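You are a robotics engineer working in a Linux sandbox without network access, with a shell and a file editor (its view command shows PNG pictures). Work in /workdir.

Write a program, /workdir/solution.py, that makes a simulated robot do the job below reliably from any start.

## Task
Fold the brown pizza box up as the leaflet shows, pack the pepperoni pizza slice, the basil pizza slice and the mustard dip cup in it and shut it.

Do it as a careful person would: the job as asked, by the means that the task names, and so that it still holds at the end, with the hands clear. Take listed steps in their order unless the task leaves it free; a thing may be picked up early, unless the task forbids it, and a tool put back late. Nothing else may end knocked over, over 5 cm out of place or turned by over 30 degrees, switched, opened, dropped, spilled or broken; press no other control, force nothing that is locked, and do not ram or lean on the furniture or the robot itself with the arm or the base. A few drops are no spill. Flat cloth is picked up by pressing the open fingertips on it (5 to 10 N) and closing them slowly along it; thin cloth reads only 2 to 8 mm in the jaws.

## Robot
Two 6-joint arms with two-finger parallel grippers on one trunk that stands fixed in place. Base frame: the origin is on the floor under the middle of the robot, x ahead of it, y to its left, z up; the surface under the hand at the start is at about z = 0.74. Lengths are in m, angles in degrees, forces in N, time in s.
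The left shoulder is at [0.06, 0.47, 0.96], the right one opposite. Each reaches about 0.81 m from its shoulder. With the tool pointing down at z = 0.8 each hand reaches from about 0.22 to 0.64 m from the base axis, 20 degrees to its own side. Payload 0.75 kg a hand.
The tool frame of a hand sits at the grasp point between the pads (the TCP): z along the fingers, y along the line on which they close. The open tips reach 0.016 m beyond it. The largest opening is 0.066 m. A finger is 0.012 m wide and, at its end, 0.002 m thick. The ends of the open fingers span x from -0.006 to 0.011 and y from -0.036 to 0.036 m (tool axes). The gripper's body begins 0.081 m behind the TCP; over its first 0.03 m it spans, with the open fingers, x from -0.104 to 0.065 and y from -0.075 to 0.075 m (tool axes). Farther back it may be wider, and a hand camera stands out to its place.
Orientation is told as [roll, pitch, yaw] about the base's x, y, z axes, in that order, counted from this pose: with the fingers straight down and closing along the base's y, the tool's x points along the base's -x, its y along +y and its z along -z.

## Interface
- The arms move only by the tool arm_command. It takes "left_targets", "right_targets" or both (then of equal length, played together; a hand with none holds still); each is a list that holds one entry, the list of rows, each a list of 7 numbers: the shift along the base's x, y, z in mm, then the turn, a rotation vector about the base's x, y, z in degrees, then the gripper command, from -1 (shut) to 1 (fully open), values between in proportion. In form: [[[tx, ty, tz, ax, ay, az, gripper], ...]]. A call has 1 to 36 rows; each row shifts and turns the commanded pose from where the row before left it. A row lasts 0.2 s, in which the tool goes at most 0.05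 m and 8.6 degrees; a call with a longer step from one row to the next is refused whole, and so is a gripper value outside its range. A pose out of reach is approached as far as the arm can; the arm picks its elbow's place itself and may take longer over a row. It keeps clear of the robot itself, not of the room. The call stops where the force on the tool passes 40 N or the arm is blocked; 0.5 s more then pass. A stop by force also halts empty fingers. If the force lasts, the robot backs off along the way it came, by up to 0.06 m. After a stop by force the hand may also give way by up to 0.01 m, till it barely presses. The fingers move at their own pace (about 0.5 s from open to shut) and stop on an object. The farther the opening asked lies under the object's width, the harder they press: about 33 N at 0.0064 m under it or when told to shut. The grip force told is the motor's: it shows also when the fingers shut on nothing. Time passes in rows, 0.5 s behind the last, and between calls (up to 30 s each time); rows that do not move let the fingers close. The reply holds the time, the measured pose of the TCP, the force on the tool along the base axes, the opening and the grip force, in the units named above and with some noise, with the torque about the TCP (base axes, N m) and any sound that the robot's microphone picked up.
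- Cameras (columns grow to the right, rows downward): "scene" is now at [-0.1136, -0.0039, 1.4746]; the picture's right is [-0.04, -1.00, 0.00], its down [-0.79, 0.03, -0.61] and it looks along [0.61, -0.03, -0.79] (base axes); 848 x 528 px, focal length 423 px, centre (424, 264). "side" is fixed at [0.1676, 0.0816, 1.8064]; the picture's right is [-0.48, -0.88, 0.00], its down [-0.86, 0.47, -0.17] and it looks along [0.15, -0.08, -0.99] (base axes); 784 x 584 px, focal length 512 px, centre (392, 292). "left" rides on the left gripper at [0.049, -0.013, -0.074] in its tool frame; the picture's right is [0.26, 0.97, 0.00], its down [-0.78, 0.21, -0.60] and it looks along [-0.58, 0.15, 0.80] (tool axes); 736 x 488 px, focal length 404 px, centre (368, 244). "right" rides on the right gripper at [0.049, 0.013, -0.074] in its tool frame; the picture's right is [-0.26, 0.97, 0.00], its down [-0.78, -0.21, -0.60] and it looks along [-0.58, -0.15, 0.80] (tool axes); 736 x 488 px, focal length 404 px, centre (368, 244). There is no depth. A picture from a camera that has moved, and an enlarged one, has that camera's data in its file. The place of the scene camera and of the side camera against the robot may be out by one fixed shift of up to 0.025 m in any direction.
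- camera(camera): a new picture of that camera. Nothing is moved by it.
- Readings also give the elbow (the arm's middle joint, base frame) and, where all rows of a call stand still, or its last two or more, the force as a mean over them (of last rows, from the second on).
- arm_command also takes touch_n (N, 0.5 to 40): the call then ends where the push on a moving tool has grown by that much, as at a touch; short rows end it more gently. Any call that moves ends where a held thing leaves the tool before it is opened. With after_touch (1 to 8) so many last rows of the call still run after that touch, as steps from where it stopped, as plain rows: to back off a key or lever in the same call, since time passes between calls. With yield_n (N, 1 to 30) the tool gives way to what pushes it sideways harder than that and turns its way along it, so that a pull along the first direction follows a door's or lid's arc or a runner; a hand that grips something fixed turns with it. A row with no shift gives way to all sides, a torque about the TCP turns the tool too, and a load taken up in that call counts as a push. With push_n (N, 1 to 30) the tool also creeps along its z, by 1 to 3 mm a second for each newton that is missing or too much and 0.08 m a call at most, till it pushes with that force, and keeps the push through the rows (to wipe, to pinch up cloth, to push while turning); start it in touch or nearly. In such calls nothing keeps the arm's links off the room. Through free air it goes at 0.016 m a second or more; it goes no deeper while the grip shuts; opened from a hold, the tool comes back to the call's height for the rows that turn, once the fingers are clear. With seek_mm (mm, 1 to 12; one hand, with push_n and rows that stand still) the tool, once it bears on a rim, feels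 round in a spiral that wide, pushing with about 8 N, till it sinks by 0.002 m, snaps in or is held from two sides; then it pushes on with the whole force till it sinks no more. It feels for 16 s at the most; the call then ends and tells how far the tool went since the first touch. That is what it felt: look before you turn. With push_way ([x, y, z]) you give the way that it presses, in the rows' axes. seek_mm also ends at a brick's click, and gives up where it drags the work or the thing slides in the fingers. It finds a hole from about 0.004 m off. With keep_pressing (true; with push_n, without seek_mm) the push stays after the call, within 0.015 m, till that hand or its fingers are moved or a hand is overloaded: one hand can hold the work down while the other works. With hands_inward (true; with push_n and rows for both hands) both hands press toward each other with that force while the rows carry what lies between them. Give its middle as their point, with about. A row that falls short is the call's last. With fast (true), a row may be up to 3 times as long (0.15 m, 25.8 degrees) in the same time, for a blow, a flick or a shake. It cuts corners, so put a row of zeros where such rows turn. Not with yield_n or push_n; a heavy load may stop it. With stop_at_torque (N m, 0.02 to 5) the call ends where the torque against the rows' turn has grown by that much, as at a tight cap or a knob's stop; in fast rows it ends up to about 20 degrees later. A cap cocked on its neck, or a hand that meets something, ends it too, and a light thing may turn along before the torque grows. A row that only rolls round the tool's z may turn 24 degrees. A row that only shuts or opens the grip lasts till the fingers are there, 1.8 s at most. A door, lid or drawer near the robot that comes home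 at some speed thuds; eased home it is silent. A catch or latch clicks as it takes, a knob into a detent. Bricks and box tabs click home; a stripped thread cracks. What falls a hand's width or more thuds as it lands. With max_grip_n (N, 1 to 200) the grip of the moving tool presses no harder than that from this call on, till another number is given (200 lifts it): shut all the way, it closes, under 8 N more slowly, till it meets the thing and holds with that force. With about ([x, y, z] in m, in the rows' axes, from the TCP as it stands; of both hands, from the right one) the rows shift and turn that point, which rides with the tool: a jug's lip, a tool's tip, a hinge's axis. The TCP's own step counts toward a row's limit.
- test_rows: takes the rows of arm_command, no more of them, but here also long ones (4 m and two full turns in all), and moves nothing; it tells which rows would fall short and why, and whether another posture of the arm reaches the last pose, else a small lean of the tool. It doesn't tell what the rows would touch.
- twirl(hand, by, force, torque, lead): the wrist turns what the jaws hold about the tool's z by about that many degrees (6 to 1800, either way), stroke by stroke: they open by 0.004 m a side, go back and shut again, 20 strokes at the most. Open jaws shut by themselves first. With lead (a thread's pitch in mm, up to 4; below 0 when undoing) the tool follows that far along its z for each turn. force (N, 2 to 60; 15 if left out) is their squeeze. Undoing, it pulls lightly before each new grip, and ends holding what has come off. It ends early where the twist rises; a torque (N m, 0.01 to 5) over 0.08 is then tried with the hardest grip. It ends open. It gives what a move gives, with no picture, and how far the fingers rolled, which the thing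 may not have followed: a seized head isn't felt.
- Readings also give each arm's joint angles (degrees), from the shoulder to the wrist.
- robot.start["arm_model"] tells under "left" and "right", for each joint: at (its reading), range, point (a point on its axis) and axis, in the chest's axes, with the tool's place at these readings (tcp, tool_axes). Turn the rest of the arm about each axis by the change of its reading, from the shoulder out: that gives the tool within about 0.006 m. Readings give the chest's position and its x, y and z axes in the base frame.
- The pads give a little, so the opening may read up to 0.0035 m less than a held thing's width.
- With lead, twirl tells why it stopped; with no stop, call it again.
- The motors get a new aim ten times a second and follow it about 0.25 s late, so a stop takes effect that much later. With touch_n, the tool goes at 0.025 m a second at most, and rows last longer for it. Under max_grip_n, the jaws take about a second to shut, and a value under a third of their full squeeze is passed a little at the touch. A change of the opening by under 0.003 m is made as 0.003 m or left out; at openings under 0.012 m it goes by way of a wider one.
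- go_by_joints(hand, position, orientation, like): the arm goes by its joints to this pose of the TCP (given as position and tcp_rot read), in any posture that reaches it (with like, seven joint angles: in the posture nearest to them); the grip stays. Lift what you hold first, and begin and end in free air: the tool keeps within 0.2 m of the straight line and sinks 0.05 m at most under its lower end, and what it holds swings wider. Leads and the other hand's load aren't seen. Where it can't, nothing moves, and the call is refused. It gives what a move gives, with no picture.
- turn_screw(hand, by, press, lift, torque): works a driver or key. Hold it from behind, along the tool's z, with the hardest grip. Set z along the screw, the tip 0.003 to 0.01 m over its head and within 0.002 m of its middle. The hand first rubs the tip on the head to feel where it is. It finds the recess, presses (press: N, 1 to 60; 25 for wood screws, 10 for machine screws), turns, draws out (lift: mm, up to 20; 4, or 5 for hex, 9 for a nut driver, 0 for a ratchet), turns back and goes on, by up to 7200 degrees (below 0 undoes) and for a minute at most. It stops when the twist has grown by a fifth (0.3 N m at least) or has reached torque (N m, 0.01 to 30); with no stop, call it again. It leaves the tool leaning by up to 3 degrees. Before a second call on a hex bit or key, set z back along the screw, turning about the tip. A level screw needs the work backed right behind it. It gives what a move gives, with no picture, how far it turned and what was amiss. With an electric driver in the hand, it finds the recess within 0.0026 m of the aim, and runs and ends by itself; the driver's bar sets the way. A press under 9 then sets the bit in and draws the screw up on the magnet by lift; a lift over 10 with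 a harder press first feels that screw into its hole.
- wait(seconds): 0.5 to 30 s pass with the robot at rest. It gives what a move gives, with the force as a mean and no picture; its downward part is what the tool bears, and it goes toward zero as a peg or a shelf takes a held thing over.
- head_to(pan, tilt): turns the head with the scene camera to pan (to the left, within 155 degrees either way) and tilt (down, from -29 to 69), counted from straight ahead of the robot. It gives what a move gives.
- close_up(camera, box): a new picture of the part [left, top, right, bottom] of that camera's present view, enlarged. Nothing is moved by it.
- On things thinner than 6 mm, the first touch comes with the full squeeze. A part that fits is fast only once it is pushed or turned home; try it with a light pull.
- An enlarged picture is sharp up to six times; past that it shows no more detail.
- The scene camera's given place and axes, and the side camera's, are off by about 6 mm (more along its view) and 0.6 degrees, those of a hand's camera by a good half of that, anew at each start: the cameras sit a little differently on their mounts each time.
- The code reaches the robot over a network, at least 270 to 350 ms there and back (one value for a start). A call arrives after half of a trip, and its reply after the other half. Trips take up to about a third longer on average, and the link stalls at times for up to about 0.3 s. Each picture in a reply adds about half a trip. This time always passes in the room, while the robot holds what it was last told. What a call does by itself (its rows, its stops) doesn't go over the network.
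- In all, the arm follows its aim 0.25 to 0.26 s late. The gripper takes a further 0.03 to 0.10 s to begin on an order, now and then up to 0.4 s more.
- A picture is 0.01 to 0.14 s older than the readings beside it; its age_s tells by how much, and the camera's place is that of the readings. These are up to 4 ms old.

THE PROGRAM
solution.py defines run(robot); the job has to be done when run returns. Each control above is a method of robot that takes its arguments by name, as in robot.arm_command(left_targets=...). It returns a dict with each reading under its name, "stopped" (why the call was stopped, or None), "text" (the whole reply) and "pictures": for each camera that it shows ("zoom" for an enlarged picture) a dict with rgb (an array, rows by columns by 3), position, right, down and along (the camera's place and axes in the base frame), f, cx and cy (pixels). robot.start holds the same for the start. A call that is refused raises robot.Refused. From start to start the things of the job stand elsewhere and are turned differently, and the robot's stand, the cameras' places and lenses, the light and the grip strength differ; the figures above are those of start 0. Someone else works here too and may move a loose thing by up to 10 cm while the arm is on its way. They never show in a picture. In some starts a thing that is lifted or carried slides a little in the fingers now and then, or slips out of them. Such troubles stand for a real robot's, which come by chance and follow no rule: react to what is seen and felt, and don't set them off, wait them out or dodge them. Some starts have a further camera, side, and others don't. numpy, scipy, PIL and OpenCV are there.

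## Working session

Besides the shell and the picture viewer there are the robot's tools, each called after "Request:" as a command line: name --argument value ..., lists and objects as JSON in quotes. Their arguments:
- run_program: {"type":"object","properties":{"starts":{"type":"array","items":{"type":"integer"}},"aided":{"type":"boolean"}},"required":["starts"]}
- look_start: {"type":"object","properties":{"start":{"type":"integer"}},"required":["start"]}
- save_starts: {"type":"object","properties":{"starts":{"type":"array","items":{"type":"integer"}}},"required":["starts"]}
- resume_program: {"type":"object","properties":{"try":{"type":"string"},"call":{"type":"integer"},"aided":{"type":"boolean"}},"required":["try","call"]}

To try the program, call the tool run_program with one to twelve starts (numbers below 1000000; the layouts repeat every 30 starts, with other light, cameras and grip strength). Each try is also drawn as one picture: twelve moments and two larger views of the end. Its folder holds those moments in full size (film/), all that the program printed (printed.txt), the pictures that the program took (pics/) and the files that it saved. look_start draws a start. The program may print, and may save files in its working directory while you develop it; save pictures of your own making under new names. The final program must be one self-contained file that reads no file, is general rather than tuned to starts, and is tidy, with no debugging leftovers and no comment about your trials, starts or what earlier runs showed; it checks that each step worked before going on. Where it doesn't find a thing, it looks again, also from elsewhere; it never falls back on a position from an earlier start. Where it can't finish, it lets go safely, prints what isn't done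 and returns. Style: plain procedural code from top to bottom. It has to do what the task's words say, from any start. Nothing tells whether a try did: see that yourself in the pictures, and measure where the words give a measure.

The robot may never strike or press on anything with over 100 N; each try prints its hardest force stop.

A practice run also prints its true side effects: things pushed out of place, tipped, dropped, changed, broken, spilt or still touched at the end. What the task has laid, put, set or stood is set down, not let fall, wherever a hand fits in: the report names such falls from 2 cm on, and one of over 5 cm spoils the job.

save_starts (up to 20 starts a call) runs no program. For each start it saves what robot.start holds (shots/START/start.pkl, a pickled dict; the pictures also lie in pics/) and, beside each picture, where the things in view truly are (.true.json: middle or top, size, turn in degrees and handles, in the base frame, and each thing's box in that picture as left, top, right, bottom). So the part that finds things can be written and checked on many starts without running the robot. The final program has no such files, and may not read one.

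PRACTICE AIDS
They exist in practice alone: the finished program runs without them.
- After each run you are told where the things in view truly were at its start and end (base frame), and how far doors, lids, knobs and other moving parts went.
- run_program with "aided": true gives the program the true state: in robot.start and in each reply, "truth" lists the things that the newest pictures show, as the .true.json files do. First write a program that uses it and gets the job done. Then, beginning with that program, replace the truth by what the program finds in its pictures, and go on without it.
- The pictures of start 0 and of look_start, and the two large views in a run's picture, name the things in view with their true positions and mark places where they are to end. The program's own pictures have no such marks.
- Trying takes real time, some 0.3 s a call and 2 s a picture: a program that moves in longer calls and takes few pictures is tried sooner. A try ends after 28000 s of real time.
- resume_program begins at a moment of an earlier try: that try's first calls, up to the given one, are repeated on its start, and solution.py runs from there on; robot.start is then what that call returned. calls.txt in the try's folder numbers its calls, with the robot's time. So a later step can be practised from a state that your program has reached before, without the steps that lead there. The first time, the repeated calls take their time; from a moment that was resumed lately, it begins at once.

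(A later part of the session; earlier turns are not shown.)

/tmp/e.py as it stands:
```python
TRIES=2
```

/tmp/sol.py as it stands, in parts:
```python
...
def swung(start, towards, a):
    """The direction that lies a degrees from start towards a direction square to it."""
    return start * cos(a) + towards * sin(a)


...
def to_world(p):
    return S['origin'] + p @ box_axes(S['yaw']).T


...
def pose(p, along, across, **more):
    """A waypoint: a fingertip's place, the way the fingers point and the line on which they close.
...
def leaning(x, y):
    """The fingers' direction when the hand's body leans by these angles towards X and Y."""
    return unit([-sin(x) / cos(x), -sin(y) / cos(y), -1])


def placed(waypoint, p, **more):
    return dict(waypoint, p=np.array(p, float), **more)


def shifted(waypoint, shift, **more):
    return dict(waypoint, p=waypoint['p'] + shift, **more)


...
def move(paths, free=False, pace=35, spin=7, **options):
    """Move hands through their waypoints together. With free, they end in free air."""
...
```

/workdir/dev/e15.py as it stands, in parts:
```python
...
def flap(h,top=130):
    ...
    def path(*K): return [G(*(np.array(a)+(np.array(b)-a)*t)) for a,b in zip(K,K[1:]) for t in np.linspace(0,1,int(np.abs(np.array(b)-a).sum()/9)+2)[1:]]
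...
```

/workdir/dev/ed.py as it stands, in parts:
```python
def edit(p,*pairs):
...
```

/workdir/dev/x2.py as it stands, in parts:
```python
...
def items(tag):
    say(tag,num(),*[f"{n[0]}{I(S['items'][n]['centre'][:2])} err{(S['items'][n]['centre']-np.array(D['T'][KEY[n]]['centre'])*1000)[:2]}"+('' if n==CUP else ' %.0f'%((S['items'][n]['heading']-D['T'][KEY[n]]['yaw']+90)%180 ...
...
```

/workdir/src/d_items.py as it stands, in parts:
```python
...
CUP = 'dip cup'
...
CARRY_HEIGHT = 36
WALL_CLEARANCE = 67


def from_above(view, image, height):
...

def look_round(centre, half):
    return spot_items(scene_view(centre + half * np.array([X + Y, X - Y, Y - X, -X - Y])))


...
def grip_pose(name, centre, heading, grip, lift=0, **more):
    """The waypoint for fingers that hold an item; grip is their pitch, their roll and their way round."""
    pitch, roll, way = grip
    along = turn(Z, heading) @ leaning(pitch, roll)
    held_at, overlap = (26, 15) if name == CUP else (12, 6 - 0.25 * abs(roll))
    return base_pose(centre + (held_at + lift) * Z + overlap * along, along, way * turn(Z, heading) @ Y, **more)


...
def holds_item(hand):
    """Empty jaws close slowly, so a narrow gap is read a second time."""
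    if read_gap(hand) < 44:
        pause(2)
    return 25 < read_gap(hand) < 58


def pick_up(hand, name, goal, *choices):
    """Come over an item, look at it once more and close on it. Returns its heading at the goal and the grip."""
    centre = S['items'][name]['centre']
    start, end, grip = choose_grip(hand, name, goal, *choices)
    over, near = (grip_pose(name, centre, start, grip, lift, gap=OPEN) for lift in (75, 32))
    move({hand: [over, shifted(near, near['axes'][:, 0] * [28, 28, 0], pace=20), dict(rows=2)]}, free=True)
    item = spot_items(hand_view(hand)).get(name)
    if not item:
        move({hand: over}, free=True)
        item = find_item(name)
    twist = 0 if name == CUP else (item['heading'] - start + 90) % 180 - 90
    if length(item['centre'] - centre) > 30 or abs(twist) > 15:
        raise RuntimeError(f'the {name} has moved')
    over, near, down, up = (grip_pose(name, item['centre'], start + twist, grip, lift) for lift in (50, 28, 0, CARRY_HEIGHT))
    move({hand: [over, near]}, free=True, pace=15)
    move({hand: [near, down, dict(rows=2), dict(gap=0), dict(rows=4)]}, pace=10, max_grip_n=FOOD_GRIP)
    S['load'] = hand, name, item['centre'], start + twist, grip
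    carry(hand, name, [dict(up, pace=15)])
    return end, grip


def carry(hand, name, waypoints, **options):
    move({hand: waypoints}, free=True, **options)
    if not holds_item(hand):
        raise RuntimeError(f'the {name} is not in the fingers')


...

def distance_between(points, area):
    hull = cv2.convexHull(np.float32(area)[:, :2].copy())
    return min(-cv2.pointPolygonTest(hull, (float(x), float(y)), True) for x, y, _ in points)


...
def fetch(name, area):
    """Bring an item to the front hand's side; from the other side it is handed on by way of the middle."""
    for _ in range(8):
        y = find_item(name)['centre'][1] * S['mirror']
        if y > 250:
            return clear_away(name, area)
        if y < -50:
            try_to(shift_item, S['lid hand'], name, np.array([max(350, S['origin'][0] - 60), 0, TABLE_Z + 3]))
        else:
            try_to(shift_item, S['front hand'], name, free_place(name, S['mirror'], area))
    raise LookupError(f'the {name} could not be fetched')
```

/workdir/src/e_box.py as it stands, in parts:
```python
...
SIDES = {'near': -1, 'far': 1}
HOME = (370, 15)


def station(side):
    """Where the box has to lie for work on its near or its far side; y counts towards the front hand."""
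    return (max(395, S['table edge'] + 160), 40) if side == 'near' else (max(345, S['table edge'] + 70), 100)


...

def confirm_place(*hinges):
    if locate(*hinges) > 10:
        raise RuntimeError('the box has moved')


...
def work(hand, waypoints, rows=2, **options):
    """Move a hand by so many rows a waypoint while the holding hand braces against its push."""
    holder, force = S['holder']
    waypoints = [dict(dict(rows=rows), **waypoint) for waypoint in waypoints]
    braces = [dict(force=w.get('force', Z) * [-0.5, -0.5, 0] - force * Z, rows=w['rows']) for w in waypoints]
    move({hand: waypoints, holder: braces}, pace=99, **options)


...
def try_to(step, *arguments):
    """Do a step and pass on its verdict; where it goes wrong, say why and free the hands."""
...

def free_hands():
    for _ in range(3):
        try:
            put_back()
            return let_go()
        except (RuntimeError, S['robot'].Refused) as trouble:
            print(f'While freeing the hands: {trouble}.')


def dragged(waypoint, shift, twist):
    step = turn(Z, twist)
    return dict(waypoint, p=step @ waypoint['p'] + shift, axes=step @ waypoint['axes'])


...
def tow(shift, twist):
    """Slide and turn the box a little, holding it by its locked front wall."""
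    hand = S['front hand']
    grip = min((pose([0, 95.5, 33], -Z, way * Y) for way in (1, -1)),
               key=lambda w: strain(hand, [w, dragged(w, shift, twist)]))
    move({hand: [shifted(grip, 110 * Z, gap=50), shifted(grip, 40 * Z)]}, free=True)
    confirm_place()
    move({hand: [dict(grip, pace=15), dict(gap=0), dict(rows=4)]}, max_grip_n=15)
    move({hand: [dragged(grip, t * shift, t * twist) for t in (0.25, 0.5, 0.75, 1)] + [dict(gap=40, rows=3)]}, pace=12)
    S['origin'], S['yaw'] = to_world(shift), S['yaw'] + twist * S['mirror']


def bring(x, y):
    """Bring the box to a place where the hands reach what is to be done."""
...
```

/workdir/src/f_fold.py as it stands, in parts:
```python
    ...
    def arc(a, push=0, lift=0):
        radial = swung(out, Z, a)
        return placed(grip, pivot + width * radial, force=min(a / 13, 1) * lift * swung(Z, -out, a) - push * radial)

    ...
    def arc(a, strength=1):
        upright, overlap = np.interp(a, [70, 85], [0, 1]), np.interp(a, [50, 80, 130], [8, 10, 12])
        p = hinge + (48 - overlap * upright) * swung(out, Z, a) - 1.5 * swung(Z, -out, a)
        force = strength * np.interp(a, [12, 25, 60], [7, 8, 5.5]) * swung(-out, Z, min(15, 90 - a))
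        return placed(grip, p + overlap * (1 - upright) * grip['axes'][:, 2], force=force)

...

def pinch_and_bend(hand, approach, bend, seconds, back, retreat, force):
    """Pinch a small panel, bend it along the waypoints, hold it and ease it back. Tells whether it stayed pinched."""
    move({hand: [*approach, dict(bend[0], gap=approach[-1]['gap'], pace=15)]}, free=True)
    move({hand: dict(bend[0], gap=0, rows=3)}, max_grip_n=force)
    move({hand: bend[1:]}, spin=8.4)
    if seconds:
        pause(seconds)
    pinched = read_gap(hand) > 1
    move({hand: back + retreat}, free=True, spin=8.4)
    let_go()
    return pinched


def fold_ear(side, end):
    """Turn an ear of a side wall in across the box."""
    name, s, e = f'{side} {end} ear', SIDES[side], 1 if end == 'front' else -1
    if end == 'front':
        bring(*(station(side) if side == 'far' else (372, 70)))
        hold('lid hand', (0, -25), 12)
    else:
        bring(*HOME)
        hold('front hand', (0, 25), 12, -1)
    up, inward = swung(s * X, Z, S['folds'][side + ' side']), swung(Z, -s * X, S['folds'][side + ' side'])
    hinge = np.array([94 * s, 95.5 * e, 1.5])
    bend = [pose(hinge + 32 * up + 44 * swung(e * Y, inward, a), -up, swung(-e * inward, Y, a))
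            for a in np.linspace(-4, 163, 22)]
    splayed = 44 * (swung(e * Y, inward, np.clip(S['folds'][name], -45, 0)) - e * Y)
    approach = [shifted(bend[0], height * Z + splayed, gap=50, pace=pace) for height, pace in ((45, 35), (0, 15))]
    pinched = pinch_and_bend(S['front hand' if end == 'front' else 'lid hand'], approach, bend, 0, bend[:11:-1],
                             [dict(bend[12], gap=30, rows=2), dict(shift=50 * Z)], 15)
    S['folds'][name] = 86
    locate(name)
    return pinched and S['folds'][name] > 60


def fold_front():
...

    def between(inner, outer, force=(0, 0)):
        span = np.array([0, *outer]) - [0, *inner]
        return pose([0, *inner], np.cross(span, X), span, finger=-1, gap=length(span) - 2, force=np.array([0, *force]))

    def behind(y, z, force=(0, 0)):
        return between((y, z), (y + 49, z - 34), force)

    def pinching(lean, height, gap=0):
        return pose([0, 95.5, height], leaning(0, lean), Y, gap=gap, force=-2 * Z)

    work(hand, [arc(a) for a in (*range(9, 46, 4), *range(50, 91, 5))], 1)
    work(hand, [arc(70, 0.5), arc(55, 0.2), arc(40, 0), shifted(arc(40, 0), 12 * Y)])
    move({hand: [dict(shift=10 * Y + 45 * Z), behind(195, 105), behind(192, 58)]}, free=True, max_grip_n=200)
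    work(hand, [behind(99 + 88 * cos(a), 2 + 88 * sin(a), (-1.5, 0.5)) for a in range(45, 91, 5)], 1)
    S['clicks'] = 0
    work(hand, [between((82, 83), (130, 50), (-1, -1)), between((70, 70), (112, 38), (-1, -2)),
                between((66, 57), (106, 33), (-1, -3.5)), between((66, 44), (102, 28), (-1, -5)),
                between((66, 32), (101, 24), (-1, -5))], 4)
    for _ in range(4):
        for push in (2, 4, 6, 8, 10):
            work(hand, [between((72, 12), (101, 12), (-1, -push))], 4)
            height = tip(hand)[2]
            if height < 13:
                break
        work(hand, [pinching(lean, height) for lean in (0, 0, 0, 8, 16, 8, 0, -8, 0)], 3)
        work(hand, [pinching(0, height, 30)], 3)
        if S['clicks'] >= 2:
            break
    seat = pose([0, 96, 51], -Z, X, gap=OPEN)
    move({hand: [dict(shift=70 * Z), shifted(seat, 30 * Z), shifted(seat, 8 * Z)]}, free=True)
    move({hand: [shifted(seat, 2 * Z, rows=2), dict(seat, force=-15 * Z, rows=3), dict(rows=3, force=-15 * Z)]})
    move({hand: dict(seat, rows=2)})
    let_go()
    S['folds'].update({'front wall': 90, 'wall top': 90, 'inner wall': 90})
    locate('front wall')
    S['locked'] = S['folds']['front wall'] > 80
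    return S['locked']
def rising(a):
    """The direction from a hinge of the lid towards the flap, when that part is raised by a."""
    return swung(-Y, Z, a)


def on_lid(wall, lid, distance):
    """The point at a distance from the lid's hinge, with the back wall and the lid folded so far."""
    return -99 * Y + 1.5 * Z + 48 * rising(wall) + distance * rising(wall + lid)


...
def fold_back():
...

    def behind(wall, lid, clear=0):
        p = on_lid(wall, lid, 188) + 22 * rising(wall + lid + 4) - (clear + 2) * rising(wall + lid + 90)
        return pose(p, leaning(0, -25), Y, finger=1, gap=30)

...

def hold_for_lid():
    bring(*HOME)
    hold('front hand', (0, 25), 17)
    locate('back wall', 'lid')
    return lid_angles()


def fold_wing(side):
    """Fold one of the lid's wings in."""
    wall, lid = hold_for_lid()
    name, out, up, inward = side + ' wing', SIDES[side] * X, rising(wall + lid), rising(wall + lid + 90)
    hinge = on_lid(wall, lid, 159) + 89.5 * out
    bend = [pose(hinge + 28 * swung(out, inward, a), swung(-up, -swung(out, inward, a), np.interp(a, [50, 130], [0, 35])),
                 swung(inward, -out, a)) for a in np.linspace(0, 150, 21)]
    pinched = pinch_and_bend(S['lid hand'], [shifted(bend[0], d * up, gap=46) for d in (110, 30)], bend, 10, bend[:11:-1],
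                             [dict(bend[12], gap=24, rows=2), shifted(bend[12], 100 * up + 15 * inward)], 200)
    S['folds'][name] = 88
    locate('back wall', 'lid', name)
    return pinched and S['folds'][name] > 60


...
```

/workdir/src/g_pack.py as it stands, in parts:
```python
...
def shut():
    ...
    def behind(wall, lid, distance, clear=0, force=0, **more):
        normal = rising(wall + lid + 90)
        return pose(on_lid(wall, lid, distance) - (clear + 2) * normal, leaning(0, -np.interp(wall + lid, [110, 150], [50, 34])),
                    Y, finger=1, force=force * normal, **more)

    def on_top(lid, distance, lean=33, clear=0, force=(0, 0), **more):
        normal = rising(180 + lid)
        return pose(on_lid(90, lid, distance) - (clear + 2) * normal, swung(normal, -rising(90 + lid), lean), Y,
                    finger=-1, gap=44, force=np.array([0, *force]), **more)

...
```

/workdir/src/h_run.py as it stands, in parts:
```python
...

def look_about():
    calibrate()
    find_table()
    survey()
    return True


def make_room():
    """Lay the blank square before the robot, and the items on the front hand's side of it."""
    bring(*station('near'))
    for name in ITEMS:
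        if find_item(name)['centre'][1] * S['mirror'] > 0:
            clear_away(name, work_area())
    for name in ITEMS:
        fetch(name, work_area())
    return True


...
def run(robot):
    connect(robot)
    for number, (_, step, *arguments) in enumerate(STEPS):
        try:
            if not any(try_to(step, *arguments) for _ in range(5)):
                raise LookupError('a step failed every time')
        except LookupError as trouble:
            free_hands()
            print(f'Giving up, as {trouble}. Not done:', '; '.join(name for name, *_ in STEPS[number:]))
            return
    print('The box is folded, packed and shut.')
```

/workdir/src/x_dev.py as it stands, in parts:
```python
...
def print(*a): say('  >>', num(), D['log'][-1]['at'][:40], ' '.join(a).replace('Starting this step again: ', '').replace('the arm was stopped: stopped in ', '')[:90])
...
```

Request:
resume_program --try "070_start16" --call 1

```text
start 16: the program ran to its end; ended at 7 s after 3 calls; force stops 0; side effects: none; picture: runs/071_start16/film.png
truly, at the start (base frame, m): brown pizza box middle [0.378, 0.127, 0.741], turned -177.0 degrees; pepperoni pizza slice middle [0.421, 0.47, 0.75], turned -64.0 degrees; brown pizza box inside top [0.378, 0.125, 0.743], turned -177.0 degrees; basil pizza slice middle [0.586, 0.38, 0.75], turned 135.0 degrees; mustard dip cup middle [0.413, -0.346, 0.754], turned -141.0 degrees; brown pizza box right back ear middle [0.267, -0.002, 0.741], turned to 0.0 degrees (shut 90.0, open 0.0); brown pizza box back wall middle [0.385, 0.004, 0.741], turned to -0.0 degrees (shut 90.0, open 0.0); brown pizza box right lid wing middle [0.283, -0.123, 0.741], turned to 0.0 degrees (shut 90.0, open 0.0); brown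 pizza box right side middle [0.26, 0.12, 0.741], turned to 0.0 degrees (shut 90.0, open 0.0); brown pizza box lid middle [0.391, -0.114, 0.741], turned to 0.0 degrees (shut 90.0, open 0.0); brown pizza box inner wall middle [0.369, 0.304, 0.741], turned to 0.0 degrees (shut 90.0, open 0.0); brown pizza box left back ear middle [0.503, 0.011, 0.741], turned to 0.0 degrees (shut 90.0, open 0.0); brown pizza box wall top middle [0.37, 0.277, 0.741], turned to -0.0 degrees (shut 90.0, open 0.0); brown pizza box front wall middle [0.371, 0.25, 0.741], turned to -0.0 degrees (shut 90.0, open 0.0); brown pizza box left lid wing middle [0.5, -0.112, 0.741], turned to 0.0 degrees (shut 90.0, open 0.0); brown pizza box right front ear middle [0.254, 0.245, 0.741], turned to -0.0 degrees (shut 90.0, open 0.0)
truly, at the end (base frame, m): brown pizza box middle [0.378, 0.127, 0.741], turned -177.0 degrees; pepperoni pizza slice middle [0.421, 0.47, 0.75], turned -64.0 degrees; brown pizza box inside top [0.378, 0.125, 0.743], turned -177.0 degrees; basil pizza slice middle [0.586, 0.38, 0.75], turned 135.0 degrees; mustard dip cup middle [0.413, -0.346, 0.754], turned -141.0 degrees
truly, parts that move: brown pizza box right back ear turns from 90 (shut) to 0 (open) degrees: 0 at the start, 0 to 0 on the way, 0 at the end; brown pizza box back wall turns from 90 (shut) to 0 (open) degrees: -0 at the start, -0 to -0 on the way, -0 at the end; brown pizza box right lid wing turns from 90 (shut) to 0 (open) degrees: 0 at the start, 0 to 0 on the way, 0 at the end; brown pizza box right side turns from 90 (shut) to 0 (open) degrees: 0 at the start, 0 to 0 on the way, 0 at the end; brown pizza box lid turns from 90 (shut) to 0 (open) degrees: 0 at the start, 0 to 0 on the way,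 0 at the end; brown pizza box inner wall turns from 90 (shut) to 0 (open) degrees: 0 at the start, 0 to 0 on the way, 0 at the end; brown pizza box left back ear turns from 90 (shut) to 0 (open) degrees: 0 at the start, 0 to 0 on the way, 0 at the end; brown pizza box wall top turns from 90 (shut) to 0 (open) degrees: -0 at the start, -0 to -0 on the way, -0 at the end
```

```bash
cd /workdir && f=$(ls runs/071_start16/pics/*zoom.png | tail -1); python3 -c "
import cv2,sys
a=cv2.imread('$f');cv2.imwrite('/tmp/m.png',cv2.resize(a,None,fx=1.4,fy=1.4,interpolation=cv2.INTER_CUBIC))"
```

```text
(no output)
```

View /tmp/m.png

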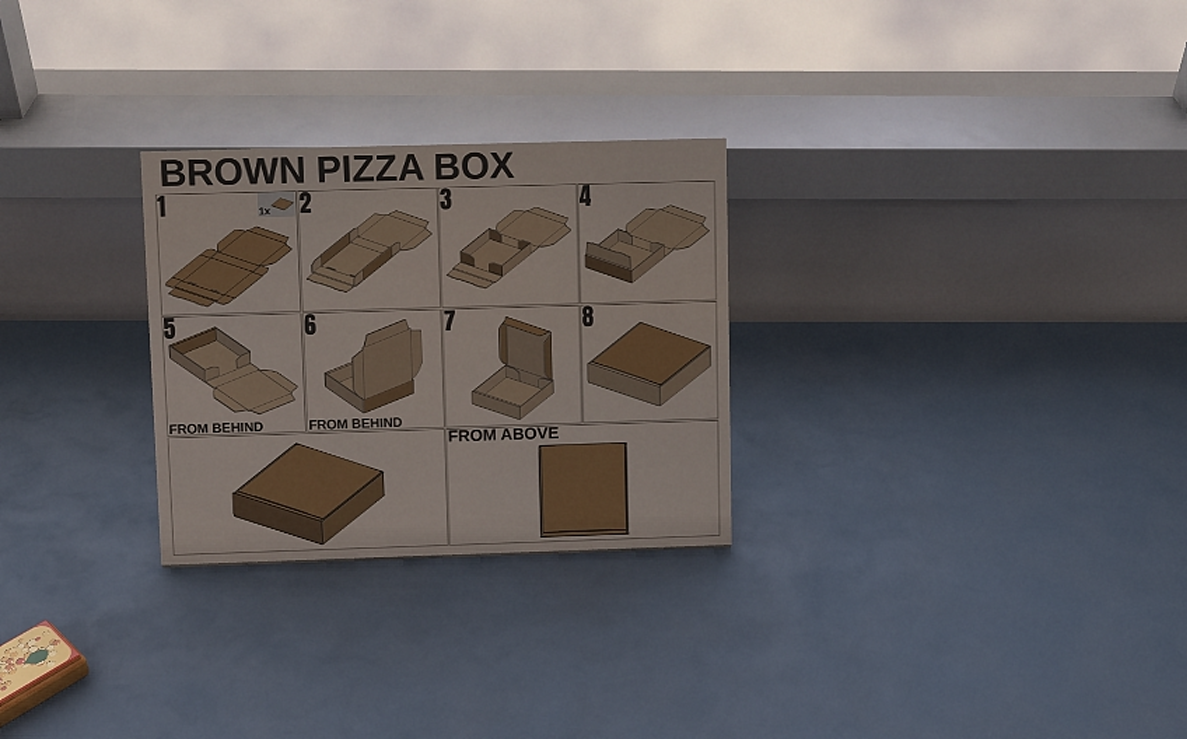

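```bash
cd /workdir && cat src/[a-w]_*.py > /tmp/f.py; awk 'length>120{print FILENAME":"FNR": "$0}' src/[a-w]_*.py; python3 - <<'E'
import ast,re
src=open('/tmp/f.py').read();t=ast.parse(src)
for n in ast.walk(t):
    if isinstance(n,ast.FunctionDef):
        if len(re.findall(r'\b'+n.name+r'\b',src))<2: print('unused',n.name)
        st={x.id for x in ast.walk(n) if isinstance(x,ast.Name) and isinstance(x.ctx,ast.Store)}|{a.arg for a in n.args.args};ld={x.id for x in ast.walk(n) if isinstance(x,ast.Name) and isinstance(x.ctx,ast.Load)}
        if st-ld-{'_'}: print('unused var',n.name,st-ld)
print([n.name for n in t.body if isinstance(n,ast.FunctionDef) and not ast.get_docstring(n)])
print(len(src.split('\n')))
E
```

```text
src/d_items.py:133:     over, near, down, up = (grip_pose(name, item['centre'], start + twist, grip, lift) for lift in (50, 28, 0, CARRY_HEIGHT))
src/d_items.py:179:     corners = np.array([(x, y, 0) for x in (-1, -0.5, 0, 0.5, 1) for y in (-1, 1)]) * [26 if name == CUP else 52.5, 26, 0]
src/f_fold.py:122:         return placed(grip, p + 12 * (1 - upright) * grip['axes'][:, 2], force=force, gap=np.interp(a, [50, 90], [OPEN, 30]))
src/f_fold.py:189:             return placed(grip, p + 14 * (1 - upright) * grip['axes'][:, 2], force=rising(a + 90) + 2 * (1 - upright) * Y)
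src/f_fold.py:208:     move({hand: [shifted(behind(wall, lid, 30), 40 * Z - 20 * Y), behind(wall, lid, 30), behind(wall, lid, 5)]}, free=True)
src/f_fold.py:230:     bend = [pose(hinge + 28 * swung(out, inward, a), swung(-up, -swung(out, inward, a), np.interp(a, [50, 130], [0, 35])),
src/f_fold.py:232:     pinched = pinch_and_bend(S['lid hand'], [shifted(bend[0], d * up, gap=46) for d in (110, 30)], bend, 10, bend[:11:-1],
src/f_fold.py:242:         steps = [np.linspace(a, b, int(np.abs(np.subtract(b, a)).sum() / 9) + 2)[1:] for a, b in zip(stages, stages[1:])]
src/f_fold.py:254:     pinched = pinch_and_bend(S['lid hand'], [shifted(bend[0], 70 * rising(sum(start[:3])), gap=60)], bend, 8, back, retreat, 200)
src/g_pack.py:54:         return pose(on_lid(wall, lid, distance) - (clear + 2) * normal, leaning(0, -np.interp(wall + lid, [110, 150], [50, 34])),
src/g_pack.py:62:     stages = [(wall + 12, lid + 4, 165), (wall + 26, lid + 7, 140), (72, 26, 100), (82, 28, 70)] if wall + lid < 70 else []
src/g_pack.py:67:     move({rear: [behind(wall, lid, distance - 3, 8), *[behind(*stage) for stage in stages], behind(90, 55, 48, 0, 2.5, rows=3),
unused run
['sin', 'cos', 'angle', 'length', 'unit', 'turn', 'to_vector', 'to_matrix', 'box_axes', 'to_world', 'to_box', 'read_pose', 'read_joints', 'read_gap', 'true_joints', 'connect', 'placed', 'shifted', 'pause', 'project', 'sample', 'silhouette', 'parked', 'park', 'card_view', 'look_round', 'carry', 'distance_between', 'card_mask', 'confirm_place', 'free_hands', 'dragged', 'lid_angles', 'hold_for_lid', 'look_about', 'run']
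1421
```

```bash
cd /workdir && python3 - <<'E'
import sys; sys.path.insert(0,'dev'); from ed import edit
edit('d_items.py',
("""    over, near, down, up = (grip_pose(name, item['centre'], start + twist, grip, lift) for lift in (50, 28, 0, CARRY_HEIGHT))
""","""    over, near, down, up = (grip_pose(name, item['centre'], start + twist, grip, lift)
                            for lift in (50, 28, 0, CARRY_HEIGHT))
"""),
("""    corners = np.array([(x, y, 0) for x in (-1, -0.5, 0, 0.5, 1) for y in (-1, 1)]) * [26 if name == CUP else 52.5, 26, 0]
""","""    half = 26 if name == CUP else 52.5
    corners = np.array([(x, y, 0) for x in np.linspace(-half, half, 5) for y in (-26, 26)])
"""),
("""        if y < -50:
            try_to(shift_item, S['lid hand'], name, np.array([max(350, S['origin'][0] - 60), 0, TABLE_Z + 3]))
""","""        if y < -120:
            try_to(shift_item, S['lid hand'], name, to_world(HANDOVER))
"""),
("from the other side it is handed on by way of the middle.","from the other side it is handed on by way of the flat back wall."),
("WALL_CLEARANCE = 67\n","WALL_CLEARANCE = 67\nHANDOVER = np.array([-55, -135, 3.0])\n"),
('''def look_round(centre, half):
''','''def look_round(centre, half):
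    """The items that the head sees in a square round a place on the table."""
'''),
('''def carry(hand, name, waypoints, **options):
    move({hand: waypoints}, free=True, **options)
''','''def carry(hand, name, waypoints):
    """Move a hand, and check that the item is still in it."""
    move({hand: waypoints}, free=True)
'''),
('''def distance_between(points, area):
''','''def distance_between(points, area):
    """How far the nearest of the points lies outside an area's convex hull."""
'''),
('"""Empty jaws close slowly, so a narrow gap is read a second time."""','"""Whether the jaws stand open by an item\'s width; empty ones close slowly, so a narrow gap is read again."""'),
("Come over an item, look at it once more and close on it.","Come over an item, look at it from close by and lift it."))
edit('e_box.py',
('''def confirm_place(*hinges):
''','''def confirm_place(*hinges):
    """Check that the box still lies where it was last seen."""
'''),
('''def free_hands():
''','''def free_hands():
    """Set down what is held and park both hands."""
'''),
('''def dragged(waypoint, shift, twist):
''','''def dragged(waypoint, shift, twist):
    """Where a waypoint on the card gets to when the card is turned and shifted."""
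'''))
edit('f_fold.py',
("""        return placed(grip, p + 12 * (1 - upright) * grip['axes'][:, 2], force=force, gap=np.interp(a, [50, 90], [OPEN, 30]))
""","""        return placed(grip, p + 12 * (1 - upright) * grip['axes'][:, 2], force=force,
                      gap=np.interp(a, [50, 90], [OPEN, 30]))
"""),
("""            return placed(grip, p + 14 * (1 - upright) * grip['axes'][:, 2], force=rising(a + 90) + 2 * (1 - upright) * Y)
""","""            force = rising(a + 90) + 2 * (1 - upright) * Y
            return placed(grip, p + 14 * (1 - upright) * grip['axes'][:, 2], force=force)
"""),
("""    move({hand: [shifted(behind(wall, lid, 30), 40 * Z - 20 * Y), behind(wall, lid, 30), behind(wall, lid, 5)]}, free=True)
""","""    start = behind(wall, lid, 30)
    move({hand: [shifted(start, 40 * Z - 20 * Y), start, behind(wall, lid, 5)]}, free=True)
"""),
(("    bend = [pose(hinge + 28 * swung(out, inward, a), swung(-up","    S['folds'][name] = 88"),"""
    def grip(a):
        radial = swung(out, inward, a)
        return pose(hinge + 28 * radial, swung(-up, -radial, np.interp(a, [50, 130], [0, 35])), swung(inward, -out, a))

    bend = [grip(a) for a in np.linspace(0, 150, 21)]
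    approach = [shifted(bend[0], distance * up, gap=46) for distance in (110, 30)]
    retreat = [dict(bend[12], gap=24, rows=2), shifted(bend[12], 100 * up + 15 * inward)]
    pinched = pinch_and_bend(S['lid hand'], approach, bend, 10, bend[:11:-1] + retreat, FULL_GRIP)
"""),
("""        steps = [np.linspace(a, b, int(np.abs(np.subtract(b, a)).sum() / 9) + 2)[1:] for a, b in zip(stages, stages[1:])]
""","""        steps = [np.linspace(a, b, int(np.abs(np.subtract(b, a)).sum() / 9) + 2)[1:]
                 for a, b in zip(stages, stages[1:])]
"""),
("""    pinched = pinch_and_bend(S['lid hand'], [shifted(bend[0], 70 * rising(sum(start[:3])), gap=60)], bend, 8, back, retreat, 200)
""","""    approach = [shifted(bend[0], 70 * rising(sum(start[:3])), gap=60)]
    pinched = pinch_and_bend(S['lid hand'], approach, bend, 8, back + retreat, FULL_GRIP)
"""),
("def pinch_and_bend(hand, approach, bend, seconds, back, retreat, force):","def pinch_and_bend(hand, approach, bend, seconds, retreat, force):"),
("move({hand: back + retreat}, free=True, spin=8.4)","move({hand: retreat}, free=True, spin=8.4)"),
("""    pinched = pinch_and_bend(S['front hand' if end == 'front' else 'lid hand'], approach, bend, 0, bend[:11:-1],
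                             [dict(bend[12], gap=30, rows=2), dict(shift=50 * Z)], 15)
""","""    retreat = [*bend[:11:-1], dict(bend[12], gap=30, rows=2), dict(shift=50 * Z)]
    pinched = pinch_and_bend(S['front hand' if end == 'front' else 'lid hand'], approach, bend, 0, retreat, CARD_GRIP)
"""),
("free=True, max_grip_n=200)","free=True, max_grip_n=FULL_GRIP)"),
("""    def between(inner, outer, force=(0, 0)):
""","""    def between(inner, outer, force=(0, 0)):
        \"\"\"The two fingertips at these places (Y, Z), on either side of the wall.\"\"\"
"""),
("""    work(hand, [arc(a) for a in (*range(9, 46, 4), *range(50, 91, 5))], 1)
""","""    # Break the wall's crease in.
    work(hand, [arc(a) for a in (*range(9, 46, 4), *range(50, 91, 5))], 1)
"""),
("""    move({hand: [dict(shift=10 * Y + 45 * Z), behind(195, 105)""","""    # Raise it from behind, and roll its upper half in while the other finger backs the wall.
    move({hand: [dict(shift=10 * Y + 45 * Z), behind(195, 105)"""),
("""    for _ in range(4):
        for push in (2, 4, 6, 8, 10):""","""    # Pinch both halves together and rock them till the two tabs click into the floor.
    for _ in range(4):
        for push in (2, 4, 6, 8, 10):"""),
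("""    seat = pose([0, 96, 51]""","""    # Press the wall's top down.
    seat = pose([0, 96, 51]"""),
("""def hold_for_lid():
""","""def hold_for_lid():
    \"\"\"Hold the box down for work on its lid. Returns how the back wall and the lid stand.\"\"\"
"""),
("""    def behind(wall, lid, clear=0):
        p = on_lid(wall, lid, 188)""","""    def behind(wall, lid, clear=0):
        \"\"\"A fingertip on the outside of the flap.\"\"\"
        p = on_lid(wall, lid, 188)"""))
edit('e_box.py',("dict(rows=4)]}, max_grip_n=15)","dict(rows=4)]}, max_grip_n=CARD_GRIP)"),("HOME = (370, 15)\n","HOME = (370, 15)\nCARD_GRIP = 15\nFULL_GRIP = 200\n"))
edit('g_pack.py',
("""        normal = rising(wall + lid + 90)
        return pose(on_lid(wall, lid, distance) - (clear + 2) * normal, leaning(0, -np.interp(wall + lid, [110, 150], [50, 34])),
                    Y, finger=1, force=force * normal, **more)
""","""        \"\"\"The rear hand's fingertip on the outside of the lid, at a distance from its hinge.\"\"\"
        normal, along = rising(wall + lid + 90), leaning(0, -np.interp(wall + lid, [110, 150], [50, 34]))
        return pose(on_lid(wall, lid, distance) - (clear + 2) * normal, along, Y,
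                    finger=1, force=force * normal, **more)
"""),
("""        normal = rising(180 + lid)
""","""        \"\"\"One of the front hand's fingertips on the lid, with the other before the flap.\"\"\"
        normal = rising(180 + lid)
"""),
("""    stages = [(wall + 12, lid + 4, 165), (wall + 26, lid + 7, 140), (72, 26, 100), (82, 28, 70)] if wall + lid < 70 else []
    distance = 175 if stages else np.interp(wall + lid, [70, 125], [140, 55])
""","""    # The rear hand raises the back wall and brings the lid over, while the front hand keeps the box from sliding.
    if wall + lid < 70:
        distance, stages = 175, [(wall + 12, lid + 4, 165), (wall + 26, lid + 7, 140), (72, 26, 100), (82, 28, 70)]
    else:
        distance, stages = np.interp(wall + lid, [70, 125], [140, 55]), []
"""),
("""    move({rear: [behind(wall, lid, distance - 3, 8), *[behind(*stage) for stage in stages], behind(90, 55, 48, 0, 2.5, rows=3),
                 behind(90, 63, 48, 0, 3, rows=3), behind(90, 63, 48, 0, 3, gap=52, rows=3)]}, pace=12)
""","""    move({rear: [behind(wall, lid, distance - 3, 8), *[behind(*stage) for stage in stages],
                 behind(90, 55, 48, 0, 2.5, rows=3), behind(90, 63, 48, 0, 3, rows=3),
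                 behind(90, 63, 48, 0, 3, gap=52, rows=3)]}, pace=12)
    # The front hand tucks the flap in behind the front wall and presses the lid home.
"""))
edit('h_run.py',("    bring(*station('near'))\n","    bring(station('near')[0], 100)\n"),
("""def look_about():
""","""def look_about():
    \"\"\"Find the blank, the table's edges and the items.\"\"\"
"""),("except LookupError as trouble:","except (LookupError, ValueError) as trouble:"))
E
awk 'length>120{print FILENAME":"FNR": "$0}' src/[a-w]_*.py; ./mk /tmp/e.py; python3 -c "import ast;ast.parse(open('solution.py').read())"; sed -n '/^def fold_wing/,/^def fold_flap/p' src/f_fold.py
```

```text
def fold_wing(side):
    """Fold one of the lid's wings in."""
    wall, lid = hold_for_lid()
    name, out, up, inward = side + ' wing', SIDES[side] * X, rising(wall + lid), rising(wall + lid + 90)
    hinge = on_lid(wall, lid, 159) + 89.5 * out

    def grip(a):
        radial = swung(out, inward, a)
        return pose(hinge + 28 * radial, swung(-up, -radial, np.interp(a, [50, 130], [0, 35])), swung(inward, -out, a))

    bend = [grip(a) for a in np.linspace(0, 150, 21)]
    approach = [shifted(bend[0], distance * up, gap=46) for distance in (110, 30)]
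    retreat = [dict(bend[12], gap=24, rows=2), shifted(bend[12], 100 * up + 15 * inward)]
    pinched = pinch_and_bend(S['lid hand'], approach, bend, 10, bend[:11:-1] + retreat, FULL_GRIP)
    S['folds'][name] = 88
    locate('back wall', 'lid', name)
    return pinched and S['folds'][name] > 60


def fold_flap():
```

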